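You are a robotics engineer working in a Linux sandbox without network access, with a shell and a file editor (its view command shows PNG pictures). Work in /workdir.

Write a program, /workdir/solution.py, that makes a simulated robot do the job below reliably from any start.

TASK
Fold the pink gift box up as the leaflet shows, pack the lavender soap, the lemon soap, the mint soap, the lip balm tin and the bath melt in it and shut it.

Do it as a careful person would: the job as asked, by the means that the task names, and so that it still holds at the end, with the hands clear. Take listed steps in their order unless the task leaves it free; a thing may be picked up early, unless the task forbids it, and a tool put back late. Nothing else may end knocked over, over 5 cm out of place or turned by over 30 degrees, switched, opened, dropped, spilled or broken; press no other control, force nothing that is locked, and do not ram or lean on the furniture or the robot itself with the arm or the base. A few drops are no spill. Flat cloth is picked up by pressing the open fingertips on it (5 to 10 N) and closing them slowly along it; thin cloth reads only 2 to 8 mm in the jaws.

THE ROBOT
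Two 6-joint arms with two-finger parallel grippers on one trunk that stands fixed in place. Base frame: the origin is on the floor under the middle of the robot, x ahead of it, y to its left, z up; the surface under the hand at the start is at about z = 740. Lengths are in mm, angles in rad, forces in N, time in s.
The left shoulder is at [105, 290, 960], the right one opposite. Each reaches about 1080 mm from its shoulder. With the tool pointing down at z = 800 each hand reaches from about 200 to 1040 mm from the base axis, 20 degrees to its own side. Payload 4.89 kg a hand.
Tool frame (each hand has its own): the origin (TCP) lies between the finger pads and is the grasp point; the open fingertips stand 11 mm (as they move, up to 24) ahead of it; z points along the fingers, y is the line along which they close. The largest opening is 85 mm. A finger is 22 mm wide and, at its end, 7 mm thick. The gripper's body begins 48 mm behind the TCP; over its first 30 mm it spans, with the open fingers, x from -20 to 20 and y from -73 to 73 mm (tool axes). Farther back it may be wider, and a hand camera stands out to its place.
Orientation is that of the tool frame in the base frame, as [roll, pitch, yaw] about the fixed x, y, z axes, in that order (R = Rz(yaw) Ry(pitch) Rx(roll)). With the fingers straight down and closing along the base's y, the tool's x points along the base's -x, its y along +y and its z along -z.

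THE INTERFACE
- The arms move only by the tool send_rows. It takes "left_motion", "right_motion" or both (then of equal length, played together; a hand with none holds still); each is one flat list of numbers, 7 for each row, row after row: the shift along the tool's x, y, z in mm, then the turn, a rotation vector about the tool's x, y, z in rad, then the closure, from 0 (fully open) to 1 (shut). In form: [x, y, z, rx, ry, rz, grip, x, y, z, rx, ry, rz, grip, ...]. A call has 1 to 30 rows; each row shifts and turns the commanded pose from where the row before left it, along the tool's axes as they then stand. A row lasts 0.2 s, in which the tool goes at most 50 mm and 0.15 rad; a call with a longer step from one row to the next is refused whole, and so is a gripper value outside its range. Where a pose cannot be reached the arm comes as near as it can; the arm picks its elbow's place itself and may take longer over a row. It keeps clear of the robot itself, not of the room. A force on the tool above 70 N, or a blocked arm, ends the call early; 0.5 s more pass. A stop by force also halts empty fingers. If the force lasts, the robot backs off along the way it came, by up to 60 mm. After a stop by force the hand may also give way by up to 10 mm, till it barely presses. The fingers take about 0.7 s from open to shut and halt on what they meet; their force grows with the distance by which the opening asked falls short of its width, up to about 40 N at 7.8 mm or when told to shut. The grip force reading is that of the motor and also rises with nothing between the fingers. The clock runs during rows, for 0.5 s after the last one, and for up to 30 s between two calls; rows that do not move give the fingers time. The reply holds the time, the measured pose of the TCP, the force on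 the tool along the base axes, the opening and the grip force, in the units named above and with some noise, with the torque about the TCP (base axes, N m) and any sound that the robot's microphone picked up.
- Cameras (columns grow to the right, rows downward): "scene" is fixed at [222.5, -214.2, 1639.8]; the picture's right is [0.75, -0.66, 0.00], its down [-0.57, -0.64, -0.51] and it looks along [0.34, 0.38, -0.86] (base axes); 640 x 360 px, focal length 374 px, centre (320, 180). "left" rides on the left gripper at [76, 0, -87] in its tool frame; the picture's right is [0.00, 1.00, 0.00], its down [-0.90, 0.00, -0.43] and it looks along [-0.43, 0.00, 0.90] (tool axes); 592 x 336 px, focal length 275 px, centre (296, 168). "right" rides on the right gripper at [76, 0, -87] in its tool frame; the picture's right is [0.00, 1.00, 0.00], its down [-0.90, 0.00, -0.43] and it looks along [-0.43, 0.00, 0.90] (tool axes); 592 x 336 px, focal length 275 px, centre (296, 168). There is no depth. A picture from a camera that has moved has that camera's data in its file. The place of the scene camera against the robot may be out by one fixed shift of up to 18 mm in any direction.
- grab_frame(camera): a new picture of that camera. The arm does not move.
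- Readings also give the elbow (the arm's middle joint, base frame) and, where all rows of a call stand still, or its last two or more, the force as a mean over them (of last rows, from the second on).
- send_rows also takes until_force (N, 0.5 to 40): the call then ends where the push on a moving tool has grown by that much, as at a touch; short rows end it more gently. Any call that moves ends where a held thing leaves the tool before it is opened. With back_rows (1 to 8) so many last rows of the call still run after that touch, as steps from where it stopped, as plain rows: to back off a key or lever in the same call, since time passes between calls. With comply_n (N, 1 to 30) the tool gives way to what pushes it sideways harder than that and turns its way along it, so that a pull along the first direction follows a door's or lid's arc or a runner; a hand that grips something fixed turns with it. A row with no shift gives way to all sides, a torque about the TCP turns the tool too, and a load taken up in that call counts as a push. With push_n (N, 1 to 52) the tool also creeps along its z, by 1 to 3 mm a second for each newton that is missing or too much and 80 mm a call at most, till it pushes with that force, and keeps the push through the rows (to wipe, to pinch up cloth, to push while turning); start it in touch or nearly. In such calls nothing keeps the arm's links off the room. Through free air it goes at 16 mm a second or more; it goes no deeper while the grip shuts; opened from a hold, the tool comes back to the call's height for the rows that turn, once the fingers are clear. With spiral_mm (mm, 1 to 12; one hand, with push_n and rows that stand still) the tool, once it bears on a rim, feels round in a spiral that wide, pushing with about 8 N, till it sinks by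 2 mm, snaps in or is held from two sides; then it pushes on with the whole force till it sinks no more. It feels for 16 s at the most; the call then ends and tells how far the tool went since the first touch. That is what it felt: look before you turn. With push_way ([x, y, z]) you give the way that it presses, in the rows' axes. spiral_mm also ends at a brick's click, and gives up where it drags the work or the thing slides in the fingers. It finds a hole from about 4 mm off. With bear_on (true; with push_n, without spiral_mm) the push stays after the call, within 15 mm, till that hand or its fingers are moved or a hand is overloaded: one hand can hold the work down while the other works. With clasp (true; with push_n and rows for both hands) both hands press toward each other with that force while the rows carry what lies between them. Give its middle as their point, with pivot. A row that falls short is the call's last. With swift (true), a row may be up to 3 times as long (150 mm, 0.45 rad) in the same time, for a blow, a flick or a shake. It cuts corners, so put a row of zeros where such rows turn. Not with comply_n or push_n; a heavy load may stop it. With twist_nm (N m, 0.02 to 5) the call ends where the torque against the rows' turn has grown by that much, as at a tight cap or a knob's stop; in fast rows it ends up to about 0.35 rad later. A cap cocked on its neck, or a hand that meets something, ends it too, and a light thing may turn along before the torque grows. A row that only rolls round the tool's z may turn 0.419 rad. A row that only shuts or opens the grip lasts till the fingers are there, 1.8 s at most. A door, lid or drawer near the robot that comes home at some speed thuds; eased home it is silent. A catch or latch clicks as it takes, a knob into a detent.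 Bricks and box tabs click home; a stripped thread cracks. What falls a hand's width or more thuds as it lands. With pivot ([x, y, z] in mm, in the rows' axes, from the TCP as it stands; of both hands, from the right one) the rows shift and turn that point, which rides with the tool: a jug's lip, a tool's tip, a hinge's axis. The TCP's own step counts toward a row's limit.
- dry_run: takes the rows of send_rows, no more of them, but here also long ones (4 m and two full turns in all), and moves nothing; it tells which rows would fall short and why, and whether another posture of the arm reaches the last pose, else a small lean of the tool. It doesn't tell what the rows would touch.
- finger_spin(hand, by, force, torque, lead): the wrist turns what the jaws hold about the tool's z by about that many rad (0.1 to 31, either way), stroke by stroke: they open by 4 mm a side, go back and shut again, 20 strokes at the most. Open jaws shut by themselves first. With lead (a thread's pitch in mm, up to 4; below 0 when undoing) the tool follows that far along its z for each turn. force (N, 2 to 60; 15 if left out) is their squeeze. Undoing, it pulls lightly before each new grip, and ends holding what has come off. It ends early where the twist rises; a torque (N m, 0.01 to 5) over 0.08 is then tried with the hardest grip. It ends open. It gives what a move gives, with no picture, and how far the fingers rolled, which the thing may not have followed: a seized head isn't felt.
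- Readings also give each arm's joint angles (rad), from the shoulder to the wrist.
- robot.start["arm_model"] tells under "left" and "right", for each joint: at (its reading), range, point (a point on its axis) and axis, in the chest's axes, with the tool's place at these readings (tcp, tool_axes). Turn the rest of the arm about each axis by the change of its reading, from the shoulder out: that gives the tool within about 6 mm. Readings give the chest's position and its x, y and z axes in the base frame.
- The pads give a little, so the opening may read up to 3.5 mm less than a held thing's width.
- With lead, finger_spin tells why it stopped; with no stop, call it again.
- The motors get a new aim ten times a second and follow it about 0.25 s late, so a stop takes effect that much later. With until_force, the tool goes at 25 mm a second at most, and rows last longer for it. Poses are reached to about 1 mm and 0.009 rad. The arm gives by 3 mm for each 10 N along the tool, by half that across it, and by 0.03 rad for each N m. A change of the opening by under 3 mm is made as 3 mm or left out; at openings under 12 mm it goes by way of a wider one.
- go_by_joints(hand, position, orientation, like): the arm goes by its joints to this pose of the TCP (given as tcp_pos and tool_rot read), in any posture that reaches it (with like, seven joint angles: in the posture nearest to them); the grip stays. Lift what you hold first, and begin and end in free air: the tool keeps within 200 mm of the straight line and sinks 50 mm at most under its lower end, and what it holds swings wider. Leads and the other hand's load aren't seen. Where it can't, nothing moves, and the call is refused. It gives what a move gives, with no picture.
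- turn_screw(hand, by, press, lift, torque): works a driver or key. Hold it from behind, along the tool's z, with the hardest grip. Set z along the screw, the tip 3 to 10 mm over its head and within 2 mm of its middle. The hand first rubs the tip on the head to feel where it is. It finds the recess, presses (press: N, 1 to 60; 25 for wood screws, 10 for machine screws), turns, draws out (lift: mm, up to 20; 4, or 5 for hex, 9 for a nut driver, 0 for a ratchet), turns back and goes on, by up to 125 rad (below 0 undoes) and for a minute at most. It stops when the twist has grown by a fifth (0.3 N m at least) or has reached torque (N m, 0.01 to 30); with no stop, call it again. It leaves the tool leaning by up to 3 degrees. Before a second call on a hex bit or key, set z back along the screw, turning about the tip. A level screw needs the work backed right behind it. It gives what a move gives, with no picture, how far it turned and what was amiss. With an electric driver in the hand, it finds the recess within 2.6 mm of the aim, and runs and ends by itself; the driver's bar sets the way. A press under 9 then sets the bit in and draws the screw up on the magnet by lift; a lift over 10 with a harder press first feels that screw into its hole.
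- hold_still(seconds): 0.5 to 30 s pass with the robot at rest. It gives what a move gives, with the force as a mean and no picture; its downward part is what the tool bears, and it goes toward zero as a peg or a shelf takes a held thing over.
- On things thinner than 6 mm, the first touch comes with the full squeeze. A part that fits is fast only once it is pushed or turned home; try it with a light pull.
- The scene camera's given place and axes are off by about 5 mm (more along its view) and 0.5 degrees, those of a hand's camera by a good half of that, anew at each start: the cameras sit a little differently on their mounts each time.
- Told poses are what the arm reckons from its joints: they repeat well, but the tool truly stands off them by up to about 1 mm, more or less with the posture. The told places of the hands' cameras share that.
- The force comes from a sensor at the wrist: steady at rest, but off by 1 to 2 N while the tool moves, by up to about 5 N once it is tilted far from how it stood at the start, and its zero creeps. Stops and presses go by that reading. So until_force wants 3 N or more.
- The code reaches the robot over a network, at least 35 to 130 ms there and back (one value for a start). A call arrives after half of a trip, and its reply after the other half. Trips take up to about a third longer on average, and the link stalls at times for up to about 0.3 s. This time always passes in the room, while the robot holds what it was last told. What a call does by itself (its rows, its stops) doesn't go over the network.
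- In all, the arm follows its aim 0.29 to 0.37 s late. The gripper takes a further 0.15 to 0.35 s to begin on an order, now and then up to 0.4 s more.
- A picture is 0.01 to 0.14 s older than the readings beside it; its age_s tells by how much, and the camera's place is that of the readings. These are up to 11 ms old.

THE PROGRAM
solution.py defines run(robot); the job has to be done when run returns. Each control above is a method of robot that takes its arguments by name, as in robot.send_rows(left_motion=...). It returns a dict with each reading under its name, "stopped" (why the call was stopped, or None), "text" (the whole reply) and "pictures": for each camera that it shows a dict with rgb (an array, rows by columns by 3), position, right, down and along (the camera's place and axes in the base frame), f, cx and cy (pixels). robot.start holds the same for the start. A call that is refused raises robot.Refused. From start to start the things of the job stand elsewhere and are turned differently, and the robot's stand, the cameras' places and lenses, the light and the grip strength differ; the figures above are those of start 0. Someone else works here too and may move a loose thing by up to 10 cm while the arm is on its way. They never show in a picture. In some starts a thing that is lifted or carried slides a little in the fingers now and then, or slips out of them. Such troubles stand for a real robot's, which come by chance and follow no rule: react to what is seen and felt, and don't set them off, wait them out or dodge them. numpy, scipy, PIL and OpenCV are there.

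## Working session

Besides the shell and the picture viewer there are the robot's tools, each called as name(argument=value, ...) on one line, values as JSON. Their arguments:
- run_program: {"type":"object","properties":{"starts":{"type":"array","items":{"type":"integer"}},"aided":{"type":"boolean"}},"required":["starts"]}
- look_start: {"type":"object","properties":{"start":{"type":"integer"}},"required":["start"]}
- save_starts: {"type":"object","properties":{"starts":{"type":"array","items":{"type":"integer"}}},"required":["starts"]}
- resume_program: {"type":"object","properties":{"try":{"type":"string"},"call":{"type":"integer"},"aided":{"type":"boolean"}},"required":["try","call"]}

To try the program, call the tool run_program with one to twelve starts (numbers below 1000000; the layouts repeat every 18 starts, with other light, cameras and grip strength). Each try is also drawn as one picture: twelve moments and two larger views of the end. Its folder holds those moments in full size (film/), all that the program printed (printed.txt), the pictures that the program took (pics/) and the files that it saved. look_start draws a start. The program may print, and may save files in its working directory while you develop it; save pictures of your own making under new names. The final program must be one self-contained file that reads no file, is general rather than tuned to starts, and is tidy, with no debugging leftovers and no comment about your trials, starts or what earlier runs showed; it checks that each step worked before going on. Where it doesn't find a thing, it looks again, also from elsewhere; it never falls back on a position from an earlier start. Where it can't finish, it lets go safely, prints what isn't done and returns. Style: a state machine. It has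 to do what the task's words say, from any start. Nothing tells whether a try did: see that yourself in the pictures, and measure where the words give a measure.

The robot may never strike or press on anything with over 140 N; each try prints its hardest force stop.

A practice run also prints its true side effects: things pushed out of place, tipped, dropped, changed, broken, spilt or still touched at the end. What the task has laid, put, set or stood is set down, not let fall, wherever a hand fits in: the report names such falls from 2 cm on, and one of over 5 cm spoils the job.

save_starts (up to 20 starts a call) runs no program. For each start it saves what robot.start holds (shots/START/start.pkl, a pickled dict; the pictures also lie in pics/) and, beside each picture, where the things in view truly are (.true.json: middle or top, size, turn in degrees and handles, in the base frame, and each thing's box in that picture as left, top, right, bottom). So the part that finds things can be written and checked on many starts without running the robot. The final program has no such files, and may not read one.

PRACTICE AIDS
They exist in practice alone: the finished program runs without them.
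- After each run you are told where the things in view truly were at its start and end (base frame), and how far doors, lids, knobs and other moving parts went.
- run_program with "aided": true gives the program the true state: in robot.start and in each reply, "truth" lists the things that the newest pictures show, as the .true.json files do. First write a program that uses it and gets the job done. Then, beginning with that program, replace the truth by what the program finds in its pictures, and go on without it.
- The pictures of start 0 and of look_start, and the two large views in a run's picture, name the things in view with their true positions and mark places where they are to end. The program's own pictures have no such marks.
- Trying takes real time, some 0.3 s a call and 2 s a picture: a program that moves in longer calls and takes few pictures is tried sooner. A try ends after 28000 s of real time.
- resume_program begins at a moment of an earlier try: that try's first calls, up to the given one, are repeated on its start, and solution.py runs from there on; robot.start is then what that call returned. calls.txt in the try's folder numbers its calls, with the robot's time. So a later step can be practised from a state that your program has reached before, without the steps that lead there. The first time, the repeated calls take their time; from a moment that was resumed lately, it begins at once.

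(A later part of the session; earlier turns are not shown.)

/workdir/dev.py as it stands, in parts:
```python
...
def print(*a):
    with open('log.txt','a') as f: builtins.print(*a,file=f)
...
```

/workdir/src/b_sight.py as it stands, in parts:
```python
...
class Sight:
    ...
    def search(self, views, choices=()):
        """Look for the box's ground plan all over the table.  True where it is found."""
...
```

View /workdir/v/a.png

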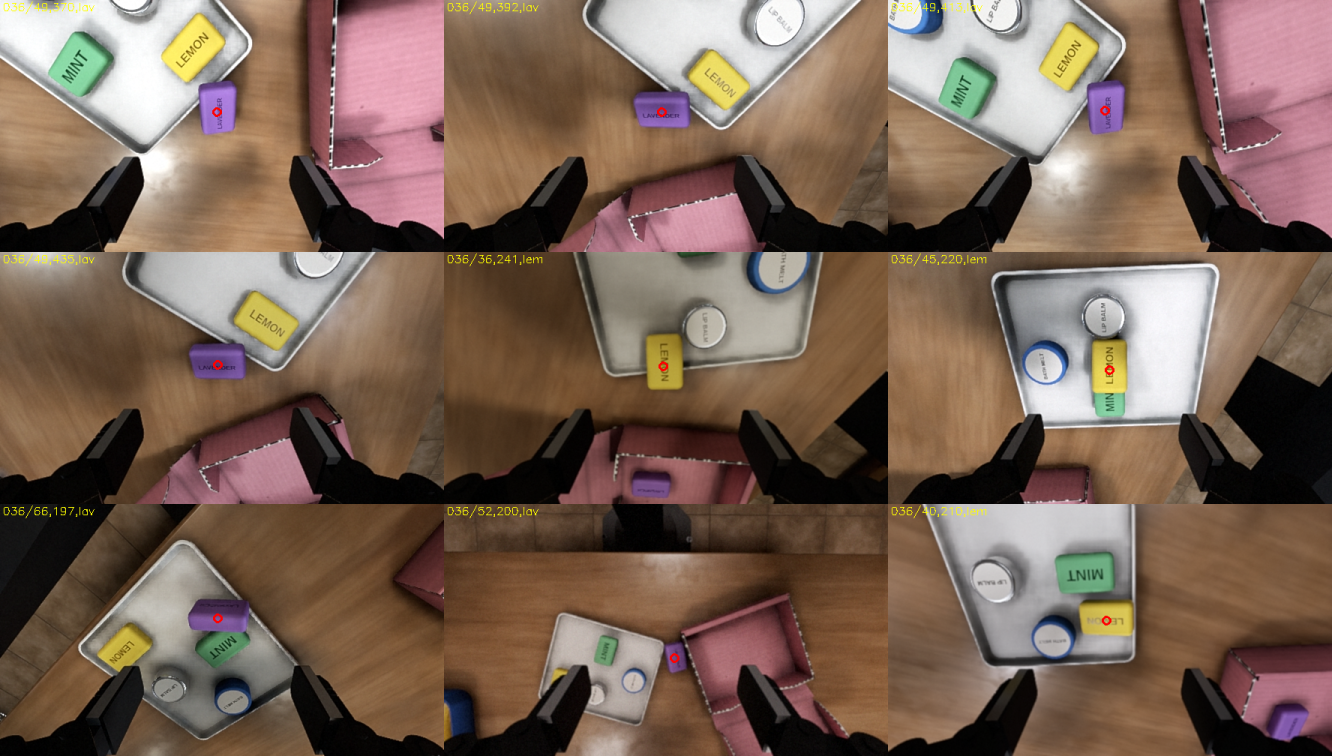

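```bash
cd /workdir && awk '/#133 /{p=1} /== BACK/{exit} p' runs/036_start49/log.txt | grep -vE "views_from|let_go" | cut -c1-130; for s in 46 50 47; do echo "--- $s"; awk '/== TUCK/{p=1} /== BACK/{exit} p' runs/036_start$s/log.txt | grep -E "roll|press" | cut -c1-130| sed -n '3,14p'; done; grep -H -A14 "roll_inner_wall l" runs/03[156]*/log.txt | grep -E "click" | awk '{print $1,$5,$6,$7,$8,$9,$10}' | sed 's/runs.//;s/.log.txt//' | column -c 200
```

```text
#133 306s press_tabs_home l (-37.4 -74.9 59.1) F(0 3 12) w0/16
#134 308s press_tabs_home l (-37.3 -73.8 57.6) F(-2 4 18) w0/16 wt=64 iw=92
#135 309s press_tabs_home l (-37.5 -72.8 57.3) F(-0 1 7) w0/16 wt=69 iw=88 stopped in row 2 (right hand): the held thing left the 
#136 311s press_tabs_home l (-36.7 -71.4 53.9) F(-2 8 22) w0/16 r (30.0 -73.1 21.9) F(0 -5 6) w46/3
#137 312s press_tabs_home l (-36.3 -69.1 51.7) F(-1 3 8) w0/16 stopped in row 2 (right hand): the held thing left the tool; the co
#138 314s press_tabs_home l (-36.6 -68.9 52.2) F(-0 4 5) w0/16 r (30.2 -72.9 22.9) F(1 -2 5) w48/3 wt=66 x=519 yaw=-65 stopped in 
#139 317s press_tabs_home l (-36.6 -68.4 52.1) F(0 4 4) w0/16 r (30.3 -72.5 23.3) F(1 -3 5) w47/4 y=144 stopped in row 4 (right ha
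#140 319s press_tabs_home l (-36.5 -68.1 52.1) F(0 4 4) w0/17 r (30.4 -72.0 22.8) F(0 -4 6) w48/3 iw=84 x=518 stopped in row 4 (ri
#141 321s press_tabs_home l (-36.5 -68.0 52.1) F(0 4 4) w0/16 r (30.3 -72.2 23.0) F(1 -3 5) w48/4 stopped in row 4 (right hand): t
#142 323s press_tabs_home l (-36.6 -67.9 52.2) F(0 3 4) w0/16 r (30.3 -72.2 23.0) F(1 -4 5) w48/4 stopped in row 4 (right hand): t
#143 325s press_tabs_home l (-36.6 -68.2 52.0) F(0 2 4) w0/16 r (30.3 -72.1 23.3) F(0 -3 6) w48/4 stopped in row 4 (right hand): t
#144 327s press_tabs_home l (-36.4 -68.4 52.0) F(0 2 4) w0/16 r (30.4 -72.4 23.1) F(1 -3 5) w48/3 stopped in row 4 (right hand): t
#145 329s press_tabs_home l (-36.4 -67.6 51.5) F(0 3 5) w0/16 r (30.4 -72.4 23.6) F(1 -3 6) w46/4 stopped in row 4 (right hand): t
#146 331s press_tabs_home l (-36.5 -68.5 51.7) F(0 3 4) w0/16 r (30.4 -72.4 23.4) F(0 -4 6) w47/4 stopped in row 4 (right hand): t
#147 333s press_tabs_home l (-36.8 -67.2 51.5) F(0 3 4) w0/17 r (30.3 -72.2 23.3) F(0 -3 6) w47/4 stopped in row 4 (right hand): t
#148 334s press_tabs_home l (-36.8 -67.6 51.6) F(-0 3 4) w0/16 r (30.3 -72.5 23.5) F(1 -4 5) w47/4 stopped in row 4 (right hand): 
#149 337s press_tabs_home l (-36.6 -67.9 51.4) F(1 4 4) w0/16 r (30.3 -72.1 23.2) F(1 -3 5) w48/4 yaw=-64 stopped in row 4 (right 
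#150 339s press_tabs_home l (-36.6 -67.7 51.5) F(0 3 4) w0/16 r (30.3 -72.2 23.3) F(1 -3 5) w47/3 stopped in row 4 (right hand): t
#151 341s press_tabs_home l (-36.7 -67.6 51.4) F(1 3 4) w0/16 r (30.3 -72.2 23.2) F(1 -3 5) w47/4 stopped in row 4 (right hand): t
#152 342s press_tabs_home l (-36.8 -68.7 51.0) F(1 8 20) w0/16 r (30.2 -71.9 21.7) F(-0 -6 6) w49/4 wt=69 iw=82
#153 344s press_tabs_home l (-36.8 -66.9 50.3) F(0 3 7) w0/16 wt=72 y=145 stopped in row 2 (right hand): the held thing left the t
#154 346s press_tabs_home l (-36.7 -65.9 50.2) F(1 2 6) w0/16 r (30.1 -72.6 24.3) F(0 -3 5) w44/4 stopped in row 4 (right hand): t
#155 347s press_tabs_home l (-36.3 -65.5 49.9) F(1 3 6) w0/16 r (30.5 -72.4 23.9) F(1 -3 5) w44/3 x=517 stopped in row 4 (right ha
#156 349s press_tabs_home l (-36.3 -65.2 49.7) F(1 3 6) w0/16 r (30.4 -72.6 24.5) F(0 -3 6) w44/3 stopped in row 4 (right hand): t
#157 350s press_tabs_home l (-36.7 -66.1 49.6) F(1 3 6) w0/17 r (30.4 -72.6 23.5) F(1 -3 6) w46/3 stopped in row 4 (right hand): t
#158 352s press_tabs_home l (-36.7 -65.9 49.3) F(-0 2 7) w0/17 r (30.5 -72.6 23.7) F(1 -4 6) w45/3 stopped in row 4 (right hand): 
#159 354s press_tabs_home l (-36.8 -65.5 49.1) F(0 2 6) w0/16 r (30.4 -72.6 23.6) F(1 -3 6) w46/4 stopped in row 4 (right hand): t
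#160 356s press_tabs_home l (-36.7 -66.0 48.9) F(1 3 6) w0/16 r (30.4 -72.4 23.6) F(1 -4 6) w46/3 stopped in row 4 (right hand): t
#161 357s press_tabs_home l (-36.6 -65.7 48.8) F(-0 3 6) w0/17 r (30.6 -72.2 23.6) F(1 -4 6) w46/4 stopped in row 4 (right hand): 
#162 359s press_tabs_home l (-36.7 -65.8 48.7) F(-1 3 7) w0/16 r (30.6 -72.2 23.6) F(0 -3 5) w46/4 stopped in row 4 (right hand): 
#163 361s press_tabs_home l (-36.6 -65.5 48.5) F(1 3 6) w0/16 r (30.5 -72.3 23.6) F(1 -3 6) w47/4 yaw=-63 stopped in row 4 (right 
#164 363s press_tabs_home l (-36.7 -65.6 48.4) F(0 4 7) w0/16 r (30.5 -72.3 23.5) F(1 -3 5) w47/3 stopped in row 4 (right hand): t
#165 365s press_tabs_home l (-36.6 -65.4 48.1) F(0 5 6) w0/17 r (30.5 -72.3 23.6) F(0 -3 6) w47/3 stopped in row 4 (right hand): t
#166 366s press_tabs_home l (-36.7 -65.5 48.0) F(0 4 7) w0/16 r (30.5 -72.3 23.6) F(0 -3 6) w47/4 stopped in row 4 (right hand): t
#167 369s press_tabs_home l (-36.7 -65.3 48.0) F(1 4 6) w0/16 r (30.5 -72.1 23.5) F(0 -3 6) w47/4 x=516 stopped in row 4 (right ha
#168 371s press_tabs_home l (-36.7 -65.7 47.9) F(1 5 6) w0/16 r (30.4 -71.9 23.1) F(1 -3 5) w48/3 iw=79 stopped in row 4 (right ha
#169 372s press_tabs_home l (-36.6 -65.2 47.7) F(-1 5 7) w0/16 r (30.5 -72.0 23.2) F(1 -3 5) w48/4 stopped in row 4 (right hand): 
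#170 374s press_tabs_home l (-36.4 -65.4 47.7) F(-0 4 8) w0/16 r (30.6 -72.5 23.3) F(1 -3 5) w47/4 y=147 stopped in row 4 (right h
#171 376s press_tabs_home l (-36.3 -65.0 47.6) F(-0 3 6) w0/16 r (31.1 -72.4 23.6) F(1 -4 6) w46/4 stopped in row 4 (right hand): 
#172 378s press_tabs_home l (-36.3 -65.0 47.6) F(0 3 6) w0/16 r (31.1 -72.4 23.5) F(1 -4 5) w47/4 stopped in row 4 (right hand): t
#173 380s press_tabs_home l (-36.4 -64.9 47.5) F(0 4 5) w0/16 r (31.1 -72.4 23.6) F(1 -4 6) w46/4 stopped in row 4 (right hand): t
#174 382s press_tabs_home l (-36.4 -64.4 47.6) F(1 3 3) w0/17 r (31.0 -72.4 23.8) F(1 -4 5) w46/4 x=515 stopped in row 4 (right ha
#175 384s press_tabs_home l (-36.5 -64.8 47.7) F(1 3 4) w0/16 r (31.0 -72.1 23.2) F(1 -4 5) w48/4 stopped in row 4 (right hand): t
#176 385s press_tabs_home l (-36.4 -64.5 47.6) F(1 3 4) w0/16 r (31.0 -72.3 23.6) F(0 -3 6) w46/4 stopped in row 4 (right hand): t
#177 387s press_tabs_home l (-36.4 -64.4 47.5) F(0 3 4) w0/16 r (31.0 -72.5 24.0) F(0 -4 5) w46/4 yaw=-62 stopped in row 4 (right 
#178 388s press_tabs_home l (-36.7 -64.4 47.4) F(0 2 3) w0/16 r (30.7 -72.6 23.7) F(1 -3 6) w46/4 stopped in row 4 (right hand): t
#179 390s press_tabs_home l (-36.7 -64.2 47.4) F(0 2 4) w0/16 r (30.7 -72.0 23.2) F(1 -4 5) w47/4 stopped in row 4 (right hand): t
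#180 392s press_tabs_home l (-36.8 -63.7 47.4) F(1 3 4) w0/16 r (30.9 -71.7 23.7) F(1 -4 6) w46/4 stopped in row 4 (right hand): t
#181 394s press_tabs_home l (-36.8 -64.1 47.4) F(-0 3 4) w0/16 r (30.8 -71.9 23.3) F(0 -3 6) w47/4 stopped in row 4 (right hand): 
#182 396s press_tabs_home l (-36.6 -63.8 47.4) F(0 3 4) w0/16 r (30.8 -71.9 23.3) F(0 -4 5) w47/4 stopped in row 4 (right hand): t
#183 397s press_tabs_home l (-36.6 -63.7 47.4) F(0 2 4) w0/16 r (30.8 -71.7 23.3) F(1 -4 5) w48/3 stopped in row 4 (right hand): t
#184 399s press_tabs_home l (-36.6 -63.7 47.4) F(-0 3 4) w0/16 r (30.8 -71.7 23.3) F(1 -4 6) w48/4 stopped in row 4 (right hand): 
#185 401s press_tabs_home l (-36.6 -63.5 47.3) F(0 3 3) w0/16 r (30.8 -72.0 23.6) F(0 -4 5) w46/3 stopped in row 4 (right hand): t
#186 402s press_tabs_home l (-36.7 -63.9 47.3) F(0 3 3) w0/16 r (30.7 -72.1 23.6) F(0 -4 5) w47/4 stopped in row 4 (right hand): t
#187 404s press_tabs_home l (-36.5 -64.1 47.2) F(0 3 4) w0/16 r (31.1 -72.1 23.6) F(0 -4 5) w47/4 stopped in row 4 (right hand): t
#188 406s press_tabs_home l (-36.2 -64.1 47.2) F(1 4 3) w0/16 r (31.2 -72.4 23.7) F(0 -4 6) w47/4 y=148 stopped in row 4 (right ha
#189 408s press_tabs_home l (-36.1 -63.9 47.2) F(0 3 4) w0/16 r (31.2 -72.1 23.1) F(0 -4 5) w48/3 x=514 stopped in row 4 (right ha
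#190 410s press_tabs_home l (-36.2 -63.8 47.1) F(0 4 3) w0/17 r (31.2 -72.2 23.6) F(0 -4 5) w47/4 stopped in row 4 (right hand): t
#191 412s press_tabs_home l (-36.2 -63.9 47.1) F(0 2 4) w0/16 r (31.2 -72.3 23.7) F(0 -4 5) w47/4 stopped in row 4 (right hand): t
#192 413s press_tabs_home l (-36.2 -64.0 47.1) F(0 3 4) w0/16 r (31.3 -72.2 23.4) F(1 -4 5) w47/4 stopped in row 4 (right hand): t
#193 415s press_tabs_home l (-36.2 -63.7 47.0) F(1 3 4) w0/17 r (31.2 -72.1 23.5) F(1 -4 5) w47/3 stopped in row 4 (right hand): t
#194 417s press_tabs_home l (-36.3 -63.9 47.0) F(-0 3 4) w0/16 r (31.2 -72.0 23.3) F(1 -4 5) w48/3 stopped in row 4 (right hand): 
#195 419s press_tabs_home l (-36.5 -64.1 46.9) F(0 3 3) w0/16 r (30.9 -72.6 23.5) F(0 -4 6) w47/4 yaw=-61 stopped in row 4 (right 
#196 420s press_tabs_home l (-36.4 -63.5 46.9) F(0 4 4) w0/17 r (30.9 -72.2 23.6) F(1 -4 5) w47/4 stopped in row 4 (right hand): t
#197 422s press_tabs_home l (-36.4 -63.7 46.8) F(0 3 4) w0/16 r (31.0 -72.3 23.6) F(1 -4 5) w47/4 stopped in row 4 (right hand): t
#198 424s press_tabs_home l (-36.6 -63.4 46.5) F(0 3 4) w0/16 r (31.0 -72.3 23.8) F(1 -4 5) w46/3 stopped in row 4 (right hand): t
#199 426s press_tabs_home l (-36.5 -63.9 46.5) F(0 3 4) w0/16 r (30.7 -72.1 23.1) F(0 -4 5) w48/4 stopped in row 4 (right hand): t
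#200 428s press_tabs_home l (-36.5 -63.9 46.5) F(1 4 3) w0/17 r (30.7 -72.1 23.3) F(-0 -3 5) w48/4 stopped in row 4 (right hand): 
#201 430s press_tabs_home l (-36.5 -64.1 46.5) F(1 4 3) w0/16 r (30.8 -72.1 23.1) F(1 -3 5) w48/4 stopped in row 4 (right hand): t
#202 432s press_tabs_home l (-36.5 -64.1 46.9) F(0 4 3) w0/16 r (30.9 -72.1 23.3) F(0 -4 4) w48/4 stopped in row 4 (right hand): t
#203 434s press_tabs_home l (-36.5 -63.8 46.9) F(0 4 2) w0/16 r (30.7 -71.9 22.8) F(1 -3 5) w49/4 stopped in row 4 (right hand): t
#204 436s press_tabs_home l (-36.8 -63.5 46.7) F(0 4 3) w0/16 r (30.4 -72.0 23.5) F(1 -4 5) w48/4 stopped in row 4 (right hand): t
#205 437s press_tabs_home l (-36.8 -63.6 46.8) F(1 4 3) w0/16 r (30.5 -71.9 23.0) F(1 -3 5) w48/4 stopped in row 4 (right hand): t
#206 439s press_tabs_home l (-36.8 -63.8 46.6) F(1 4 3) w0/16 r (30.6 -71.7 22.9) F(1 -4 5) w49/4 stopped in row 4 (right hand): t
#207 441s press_tabs_home l (-36.7 -63.5 46.6) F(1 4 3) w0/16 r (30.5 -71.8 23.1) F(0 -4 5) w49/4 stopped in row 4 (right hand): t
#208 443s press_tabs_home l (-36.7 -63.6 46.4) F(1 3 3) w0/16 r (30.6 -71.8 23.2) F(0 -4 6) w49/4 stopped in row 4 (right hand): t
#209 445s press_tabs_home l (-36.5 -63.7 46.1) F(1 4 3) w0/16 r (30.6 -72.0 23.4) F(1 -4 5) w48/4 stopped in row 4 (right hand): t
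#210 447s press_tabs_home l (-36.4 -63.4 46.0) F(1 5 3) w0/16 r (30.7 -71.4 22.7) F(0 -3 5) w49/3 x=513 yaw=-60 stopped in row 4 (
#211 449s press_tabs_home l (-36.1 -63.2 46.1) F(1 4 2) w0/16 r (30.9 -71.6 23.3) F(0 -4 5) w49/4 stopped in row 4 (right hand): t
#212 451s press_tabs_home l (-36.0 -63.4 46.1) F(0 4 3) w0/16 r (31.1 -71.5 22.7) F(-0 -4 5) w50/4 y=149 stopped in row 4 (right h
#213 453s press_tabs_home l (-36.1 -63.3 46.1) F(1 3 3) w0/16 r (31.1 -71.5 23.2) F(0 -5 5) w49/4 stopped in row 4 (right hand): t
#214 455s press_tabs_home l (-35.9 -63.5 45.9) F(0 3 3) w0/17 r (31.2 -71.7 23.1) F(1 -5 5) w49/4 stopped in row 4 (right hand): t
#215 457s press_tabs_home l (-35.9 -63.4 45.9) F(1 3 3) w0/16 r (31.2 -71.9 23.3) F(0 -4 5) w48/4 stopped in row 4 (right hand): t
#216 459s press_tabs_home l (-35.9 -62.8 45.8) F(1 4 3) w0/16 r (31.1 -71.8 23.5) F(0 -4 5) w48/4 iw=82 stopped in row 4 (right ha
#217 461s press_tabs_home l (-36.2 -62.8 45.7) F(1 4 3) w0/16 r (30.9 -71.9 23.6) F(1 -4 5) w48/4 stopped in row 4 (right hand): t
#218 463s press_tabs_home l (-36.2 -62.8 45.7) F(0 4 3) w0/16 r (30.9 -71.8 23.5) F(0 -4 5) w48/3 stopped in row 4 (right hand): t
#219 465s press_tabs_home l (-36.0 -62.8 45.7) F(0 3 3) w0/16 r (31.3 -72.1 23.7) F(0 -4 6) w47/4 stopped in row 4 (right hand): t
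#220 466s press_tabs_home l (-36.0 -62.9 45.7) F(-0 3 4) w0/16 r (31.5 -71.5 22.9) F(1 -4 6) w48/3 stopped in row 4 (right hand): 
#221 468s press_tabs_home l (-36.0 -62.5 45.5) F(0 3 4) w0/16 r (31.4 -71.4 23.3) F(1 -4 5) w48/4 stopped in row 4 (right hand): t
#222 470s press_tabs_home l (-35.9 -62.8 45.5) F(1 4 4) w0/17 r (31.2 -72.2 23.5) F(0 -5 6) w48/4 stopped in row 4 (right hand): t
#223 472s press_tabs_home l (-35.9 -62.8 45.6) F(0 4 3) w0/16 r (31.2 -72.2 23.6) F(0 -4 5) w48/4 stopped in row 4 (right hand): t
#224 474s press_tabs_home l (-35.9 -62.9 45.5) F(-0 4 4) w0/16 r (31.3 -72.0 23.4) F(0 -4 5) w48/4 stopped in row 4 (right hand): 
#225 476s press_tabs_home l (-35.8 -62.9 45.5) F(0 3 4) w0/17 r (31.3 -72.1 23.4) F(0 -4 6) w48/4 stopped in row 4 (right hand): t
#226 478s press_tabs_home l (-35.8 -63.0 45.5) F(-0 4 3) w0/17 r (31.3 -72.0 23.4) F(0 -5 5) w48/4 stopped in row 4 (right hand): 
#227 480s press_tabs_home l (-35.8 -62.7 45.5) F(1 3 3) w0/16 r (31.2 -72.1 23.7) F(0 -4 5) w48/4 stopped in row 4 (right hand): t
#228 482s press_tabs_home l (-36.1 -63.0 45.7) F(0 3 3) w0/16 r (31.4 -71.6 22.8) F(0 -3 5) w50/4 stopped in row 4 (right hand): t
#229 483s press_tabs_home l (-36.1 -62.6 45.6) F(0 4 3) w0/16 r (31.1 -72.3 23.5) F(0 -4 5) w47/4 stopped in row 4 (right hand): t
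#230 486s press_tabs_home l (-36.2 -63.1 45.6) F(1 4 3) w0/15 r (31.4 -71.9 23.0) F(1 -4 6) w49/4 stopped in row 4 (right hand): t
#231 488s press_tabs_home l (-36.1 -62.8 45.7) F(1 4 3) w0/16 r (31.4 -71.9 23.3) F(1 -4 5) w48/4 stopped in row 4 (right hand): t
#232 489s press_tabs_home l (-36.2 -62.8 45.6) F(1 3 3) w0/16 r (31.4 -71.5 22.5) F(1 -4 5) w49/3 stopped in row 4 (right hand): t
#233 491s press_tabs_home l (-36.1 -62.9 45.5) F(-0 3 3) w0/16 r (31.4 -72.0 23.3) F(1 -4 5) w48/4 stopped in row 4 (right hand): 
#234 493s press_tabs_home l (-36.1 -63.0 45.5) F(-0 3 4) w0/16 r (31.5 -71.6 22.5) F(0 -4 5) w49/4 stopped in row 4 (right hand): 
#235 495s press_tabs_home l (-35.9 -62.7 45.3) F(1 3 3) w0/16 r (31.5 -72.3 23.5) F(1 -4 5) w47/4 y=150 stopped in row 4 (right ha
#236 497s press_tabs_home l (-35.8 -62.9 45.4) F(0 3 3) w0/16 r (31.8 -71.8 22.9) F(1 -4 5) w49/4 x=511 yaw=-59 stopped in row 4 (
#237 499s press_tabs_home l (-35.8 -62.7 45.4) F(0 3 3) w0/16 r (31.7 -71.7 23.2) F(-0 -5 5) w48/4 wt=70 stopped in row 4 (right h
#238 501s press_tabs_home l (-35.7 -62.6 44.3) F(-2 8 13) w0/16 r (31.6 -71.3 21.6) F(2 -6 6) w50/4
#239 502s press_tabs_home l (-36.1 -61.5 42.4) F(-2 9 20) w0/16 wt=85
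#240 509s press_tabs_home r (31.0 -71.1 21.7) F(1 -6 6) w49/3
#241 510s press_tabs_home l (-80.1 -2.4 105.0) F(0 0 1) w0/16 fw=90 wt=70 iw=86 x=508 y=152 yaw=-55
#242 517s press_tabs_home r (31.8 -68.2 86.7) F(0 -1 0) w24/0 fw=52 wt=47 iw=74 x=507 y=151 stopped in row 6 (right hand): the hel
#243 519s press_tabs_home l (-80.6 -0.3 106.2) F(1 0 1) w0/16 r (31.2 -69.2 89.7) F(0 -1 0) w20/0
  TRACK #246 ok=1 a=0.85 cpu 0.8 err (0.3 2.1 0.0) wt=33/47 
Setback while tucking the inner wall in: the inner wall's tabs have not taken.
  TRACK #250 ok=1 a=0.87 cpu 0.7 err (0.4 2.2 0.1) wt=37/47 iw=79/74 
== TUCK after #250
#251 531s tuck r (30.2 -196.9 128.9) F(1 -1 0) w60/0
#252 536s hold l (3.7 43.7 8.0) F(-4 -5 31) w0/10
#253 537s hold l (3.7 43.7 8.0) F(-2 -1 31) w0/10
#254 544s roll_inner_wall r (30.3 -68.6 46.6) F(0 -4 6) w62/2
#255 547s roll_inner_wall r (30.1 -57.4 35.2) F(0 -4 15) w52/4 fw=91 wt=51 iw=58 lfe=116 rfe=101
#256 549s roll_inner_wall r (30.2 -55.6 32.4) F(-1 4 14) w62/5 wt=46 iw=66 rfe=91
#257 552s roll_inner_wall r (29.8 -54.9 27.8) F(-1 7 13) w52/12 wt=32 iw=88 lfe=108 stopped in row 5 (right hand): the held thing 
#258 554s roll_inner_wall l (3.9 44.7 8.4) F(-1 -1 6) w0/10 r (30.0 -56.1 29.8) F(-1 -1 11) w46/14 wt=26 iw=95 stopped in row 4 (r
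#259 556s roll_inner_wall l (3.9 44.8 7.9) F(2 -2 32) w0/10 r (29.8 -57.4 31.6) F(-0 10 36) w41/17 rfe=104
#260 558s roll_inner_wall r (29.9 -60.5 32.8) F(-0 16 34) w34/19 wt=29 lfe=105
#261 562s roll_inner_wall l (-37.6 -74.5 80.2) F(1 0 1) w0/16 wt=67 iw=106 lfe=90 rfe=90
#262 564s roll_inner_wall r (30.4 -73.2 17.1) F(0 -0 -0) w10/2 iw=111
#263 565s press_tabs_home l (-37.9 -75.0 63.4) F(0 0 1) w0/16
#264 566s press_tabs_home l (-38.0 -75.2 58.9) F(1 -2 12) w0/16 x=508 y=150
#265 568s press_tabs_home l (-38.0 -75.0 58.7) F(-1 -4 23) w0/16 wt=70
#266 569s press_tabs_home l (-38.0 -74.9 58.5) F(-3 -6 35) w0/17
#267 570s press_tabs_home l (-38.0 -74.9 58.5) F(-3 -7 44) w0/16 iw=108
#268 571s press_tabs_home l (-38.1 -73.8 55.6) F(-4 -3 50) w0/16 wt=94 iw=86 heard: click, click
#269 573s press_tabs_home l (-92.6 -24.4 106.1) F(0 -0 1) w0/16
#270 575s press_tabs_home r (29.5 -72.4 85.7) F(0 -1 0) w21/0
  TRACK #273 ok=1 a=0.87 cpu 0.9 err (0.6 2.2 0.2) wt=82/92 iw=99/87 
#274 586s tuck r (1.0 -69.7 89.7) F(-0 -1 -1) w0/16
--- 46
#93 218s roll_inner_wall r (30.5 -61.8 25.6) F(-1 1 3) w33/1 iw=126
#94 221s roll_inner_wall r (30.5 -66.0 19.7) F(-0 1 7) w23/2 wt=26
#95 223s roll_inner_wall r (30.4 -70.3 19.0) F(-1 6 1) w14/8 wt=44
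#96 226s roll_inner_wall l (-37.2 -74.8 80.9) F(1 1 1) w0/32 x=449
#97 228s roll_inner_wall r (30.5 -72.5 20.1) F(-0 -0 -0) w10/13 wt=55 iw=122 x=451
#98 230s press_tabs_home l (-37.8 -76.1 64.2) F(1 1 -0) w0/32 wt=58
#99 232s press_tabs_home l (-37.6 -75.5 59.3) F(-0 -1 11) w0/32
#100 233s press_tabs_home l (-37.4 -75.7 59.0) F(-1 -3 23) w0/32
#101 234s press_tabs_home l (-37.4 -75.6 58.9) F(-2 -3 36) w0/32 iw=119
#102 236s press_tabs_home l (-37.6 -75.1 57.5) F(-2 -4 46) w0/32 wt=73 iw=107
#103 237s press_tabs_home l (-37.5 -74.7 56.6) F(-3 -5 54) w0/30 wt=81 iw=100 heard: click, click
#104 238s press_tabs_home l (-91.5 -24.5 105.7) F(1 0 -0) w0/32
--- 50
#93 227s roll_inner_wall r (30.9 -62.1 25.7) F(-1 -1 3) w33/1 iw=125
#94 229s roll_inner_wall r (30.8 -66.5 19.7) F(0 2 8) w23/3 wt=23 iw=130
#95 231s roll_inner_wall r (30.9 -68.6 19.2) F(-0 0 1) w19/12 wt=32 stopped in row 3 (right hand): the held thing left the tool; t
#96 234s roll_inner_wall l (3.9 41.8 7.3) F(2 -1 33) w0/13 r (31.1 -70.3 19.0) F(-1 5 0) w15/6 wt=42 iw=125
#97 237s roll_inner_wall l (-37.3 -75.7 80.5) F(2 -0 -0) w0/19
#98 239s roll_inner_wall r (31.1 -71.8 20.3) F(0 -0 -0) w12/12 wt=49
#99 240s press_tabs_home l (-36.9 -76.7 63.8) F(2 -0 0) w0/19 wt=52
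#100 242s press_tabs_home l (-37.3 -74.0 59.1) F(3 4 10) w0/18 wt=55 iw=121
#101 244s press_tabs_home l (-37.0 -73.4 57.7) F(3 4 20) w0/19
#102 245s press_tabs_home l (-37.3 -72.2 55.0) F(2 5 23) w0/18 wt=78 iw=102
#103 246s press_tabs_home l (-37.3 -70.4 52.4) F(2 8 24) w0/18 yaw=-69 heard: click, click
#104 247s press_tabs_home l (-91.1 -27.0 106.2) F(2 -1 -0) w0/18 x=492 y=252
--- 47
#93 213s roll_inner_wall r (30.7 -61.6 25.6) F(-0 -2 3) w33/2 iw=125
#94 215s roll_inner_wall r (30.8 -65.5 21.2) F(1 -1 10) w25/7 wt=18 iw=130
#95 217s roll_inner_wall r (30.7 -69.4 20.2) F(-1 3 3) w17/11 wt=36 iw=126
#96 220s roll_inner_wall l (-37.4 -76.9 82.4) F(-2 1 1) w0/19 wt=40
#97 223s roll_inner_wall r (31.3 -71.2 20.8) F(-0 0 -0) w12/10 wt=49 iw=123 x=470
#98 224s press_tabs_home l (-37.4 -76.4 65.6) F(-1 0 1) w0/19
#99 225s press_tabs_home l (-37.7 -75.5 59.8) F(-2 2 6) w0/20 wt=52
#100 226s press_tabs_home l (-37.2 -73.8 58.6) F(1 4 15) w0/19
#101 228s press_tabs_home l (-37.4 -72.9 56.8) F(1 5 21) w0/20 wt=58 iw=120
#102 229s press_tabs_home l (-37.8 -72.4 54.2) F(-2 7 25) w0/19 wt=80 iw=100 x=471 heard: click, click
#103 230s press_tabs_home l (-92.2 -26.3 107.9) F(-2 1 0) w0/19 x=472
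#104 232s press_tabs_home r (31.1 -73.4 90.0) F(-0 0 -0) w21/0bash: column: command not found
```

```bash
cd /workdir && cat > t17.py <<'EOF'
import re,glob
R=[]
for f in sorted(glob.glob('runs/03[1256]*/log.txt')):
    L=open(f).read().split('\n'); i=next((k for k,l in enumerate(L) if 'press_tabs_home' in l),None)
    if i is None: continue
    num=lambda l,h:[float(x) for x in re.search(h+r' \((.*?)\) F\((.*?)\) w(\d+)/(\d+)',l).group(1,2,3,4)[0].split()+re.search(h+r' \((.*?)\) F\((.*?)\)',l).group(2).split()+list(re.search(h+r' \(.*?\) F\(.*?\) w(\d+)/(\d+)',l).groups())]
    r=num(L[i-1],' r'); first=num(L[i],' l'); seq=[]; click=''
    for l in L[i:i+14]:
        if 'press_tabs' not in l: break
        if 'click' in l and not click: click='click%d'%l.count('click')+(' by right' if ' l (' not in l else '')
        if ' l (' in l:
            n=num(l,' l')
            if n[2]>75: break
            seq.append(n)
    R.append((first[1],'%s r v%.1f w%d/%d | l v%.1f -> %.1f z%.1f Fy%d Fz%d max%d n%d %s'%(f[5:-8].replace('_start','/'),r[1],r[6],r[7],first[1],seq[-1][1],seq[-1][2],seq[-1][4],seq[-1][5],max(s[5] for s in seq),len(seq),click)))
for _,s in sorted(R): print(s)
EOF
python3 t17.py
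```

```text
035/18 r v-72.9 w10/10 | l v-78.7 -> -73.4 z56.1 Fy4 Fz39 max39 n5 click2
035/21 r v-72.3 w10/11 | l v-78.5 -> -75.5 z57.2 Fy0 Fz33 max33 n5 click2
031/1 r v-72.1 w12/13 | l v-77.8 -> -73.4 z55.8 Fy6 Fz35 max35 n5 click2
036/45 r v-72.7 w11/11 | l v-77.7 -> -73.0 z56.0 Fy5 Fz30 max30 n5 click2
036/66 r v-71.5 w12/13 | l v-77.6 -> -72.7 z54.8 Fy4 Fz31 max31 n5 click2
031/17 r v-72.4 w10/11 | l v-77.5 -> -76.4 z57.6 Fy1 Fz28 max28 n4 click2
031/8 r v-72.6 w11/10 | l v-77.5 -> -72.4 z56.1 Fy6 Fz26 max26 n4 click2
031/9 r v-71.9 w12/10 | l v-77.4 -> -72.2 z55.6 Fy6 Fz24 max24 n4 click2
036/40 r v-73.0 w12/11 | l v-77.4 -> -72.5 z54.8 Fy5 Fz23 max23 n5 click2
031/13 r v-72.8 w11/12 | l v-77.2 -> -74.8 z56.9 Fy2 Fz31 max31 n4 click2
035/35 r v-72.5 w12/14 | l v-77.0 -> -72.0 z55.3 Fy7 Fz35 max35 n5 click2
036/52 r v-73.2 w10/14 | l v-77.0 -> -74.9 z57.0 Fy-4 Fz48 max48 n5 click2
032/19 r v-72.3 w11/16 | l v-76.9 -> -75.1 z56.7 Fy-10 Fz56 max56 n6 click2
032/30 r v-73.4 w9/20 | l v-76.9 -> -75.5 z57.1 Fy-5 Fz49 max49 n6 click2
032/28 r v-71.6 w12/10 | l v-76.8 -> -70.8 z53.5 Fy8 Fz23 max23 n5 click2
036/50 r v-71.8 w12/12 | l v-76.7 -> -70.4 z52.4 Fy8 Fz24 max24 n5 click2
035/25 r v-71.5 w12/13 | l v-76.6 -> -72.8 z55.6 Fy4 Fz26 max26 n5 click2
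031/4 r v-72.3 w10/15 | l v-76.5 -> -74.7 z57.4 Fy-1 Fz32 max32 n4 click2
032/27 r v-72.2 w11/10 | l v-76.5 -> -71.7 z54.7 Fy6 Fz28 max28 n5 click2
035/48 r v-73.0 w10/11 | l v-76.5 -> -74.4 z57.1 Fy-5 Fz36 max36 n5 click2
036/51 r v-72.5 w10/12 | l v-76.5 -> -74.7 z57.2 Fy-4 Fz38 max38 n5 click2
031/3 r v-71.3 w12/9 | l v-76.4 -> -72.2 z54.8 Fy6 Fz30 max30 n5 click2
031/7 r v-72.1 w10/9 | l v-76.4 -> -75.0 z56.6 Fy-4 Fz32 max32 n5 click2
035/22 r v-72.1 w11/11 | l v-76.4 -> -70.4 z51.9 Fy8 Fz24 max25 n5 click2
036/42 r v-73.0 w10/10 | l v-76.4 -> -74.8 z57.3 Fy-3 Fz31 max31 n5 click2
036/47 r v-71.2 w12/10 | l v-76.4 -> -72.4 z54.2 Fy7 Fz25 max25 n5 click2
032/24 r v-72.4 w11/14 | l v-76.3 -> -72.5 z55.9 Fy2 Fz38 max38 n5 click2
035/29 r v-72.0 w12/12 | l v-76.3 -> -71.6 z55.1 Fy7 Fz29 max29 n5 click2
036/36 r v-71.9 w11/9 | l v-76.2 -> -71.2 z52.8 Fy11 Fz22 max24 n5 click2
036/46 r v-72.5 w10/13 | l v-76.1 -> -74.7 z56.6 Fy-5 Fz54 max54 n6 click2
032/18 r v-72.5 w10/7 | l v-76.0 -> -75.1 z57.5 Fy-3 Fz32 max32 n4 click2
035/19 r v-72.7 w10/14 | l v-76.0 -> -73.3 z56.0 Fy-2 Fz38 max38 n5 click2
031/11 r v-72.2 w10/13 | l v-75.7 -> -73.3 z56.6 Fy1 Fz26 max26 n4 click2
035/30 r v-72.7 w10/12 | l v-75.7 -> -74.6 z57.5 Fy0 Fz34 max34 n5 click2
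032/23 r v-71.2 w12/10 | l v-75.5 -> -69.2 z50.9 Fy8 Fz32 max32 n6 click2
035/26 r v-72.1 w12/14 | l v-75.5 -> -68.5 z51.0 Fy9 Fz31 max31 n6 click2
032/34 r v-71.4 w12/12 | l v-75.4 -> -68.7 z50.9 Fy6 Fz34 max34 n6 click2
035/20 r v-72.1 w11/11 | l v-75.4 -> -70.2 z53.2 Fy6 Fz23 max24 n5 click2
035/34 r v-71.0 w12/13 | l v-75.2 -> -70.5 z52.8 Fy6 Fz23 max23 n5 click2
032/20 r v-72.1 w11/13 | l v-74.8 -> -70.2 z52.8 Fy7 Fz22 max24 n5 click2
031/16 r v-72.8 w11/14 | l v-74.7 -> -72.5 z55.8 Fy-1 Fz37 max37 n5 click2
031/14 r v-71.8 w12/10 | l v-74.6 -> -68.6 z50.5 Fy9 Fz29 max29 n6 click2
032/33 r v-71.1 w13/10 | l v-74.6 -> -68.6 z52.3 Fy6 Fz48 max48 n7 click2
031/0 r v-72.6 w10/8 | l v-74.4 -> -67.9 z50.8 Fy8 Fz34 max34 n6 click2
036/41 r v-71.5 w13/14 | l v-74.3 -> -69.6 z52.3 Fy7 Fz22 max22 n5 click2
036/49 r v-70.6 w14/11 | l v-73.5 -> -66.4 z50.6 Fy9 Fz42 max42 n7 
```

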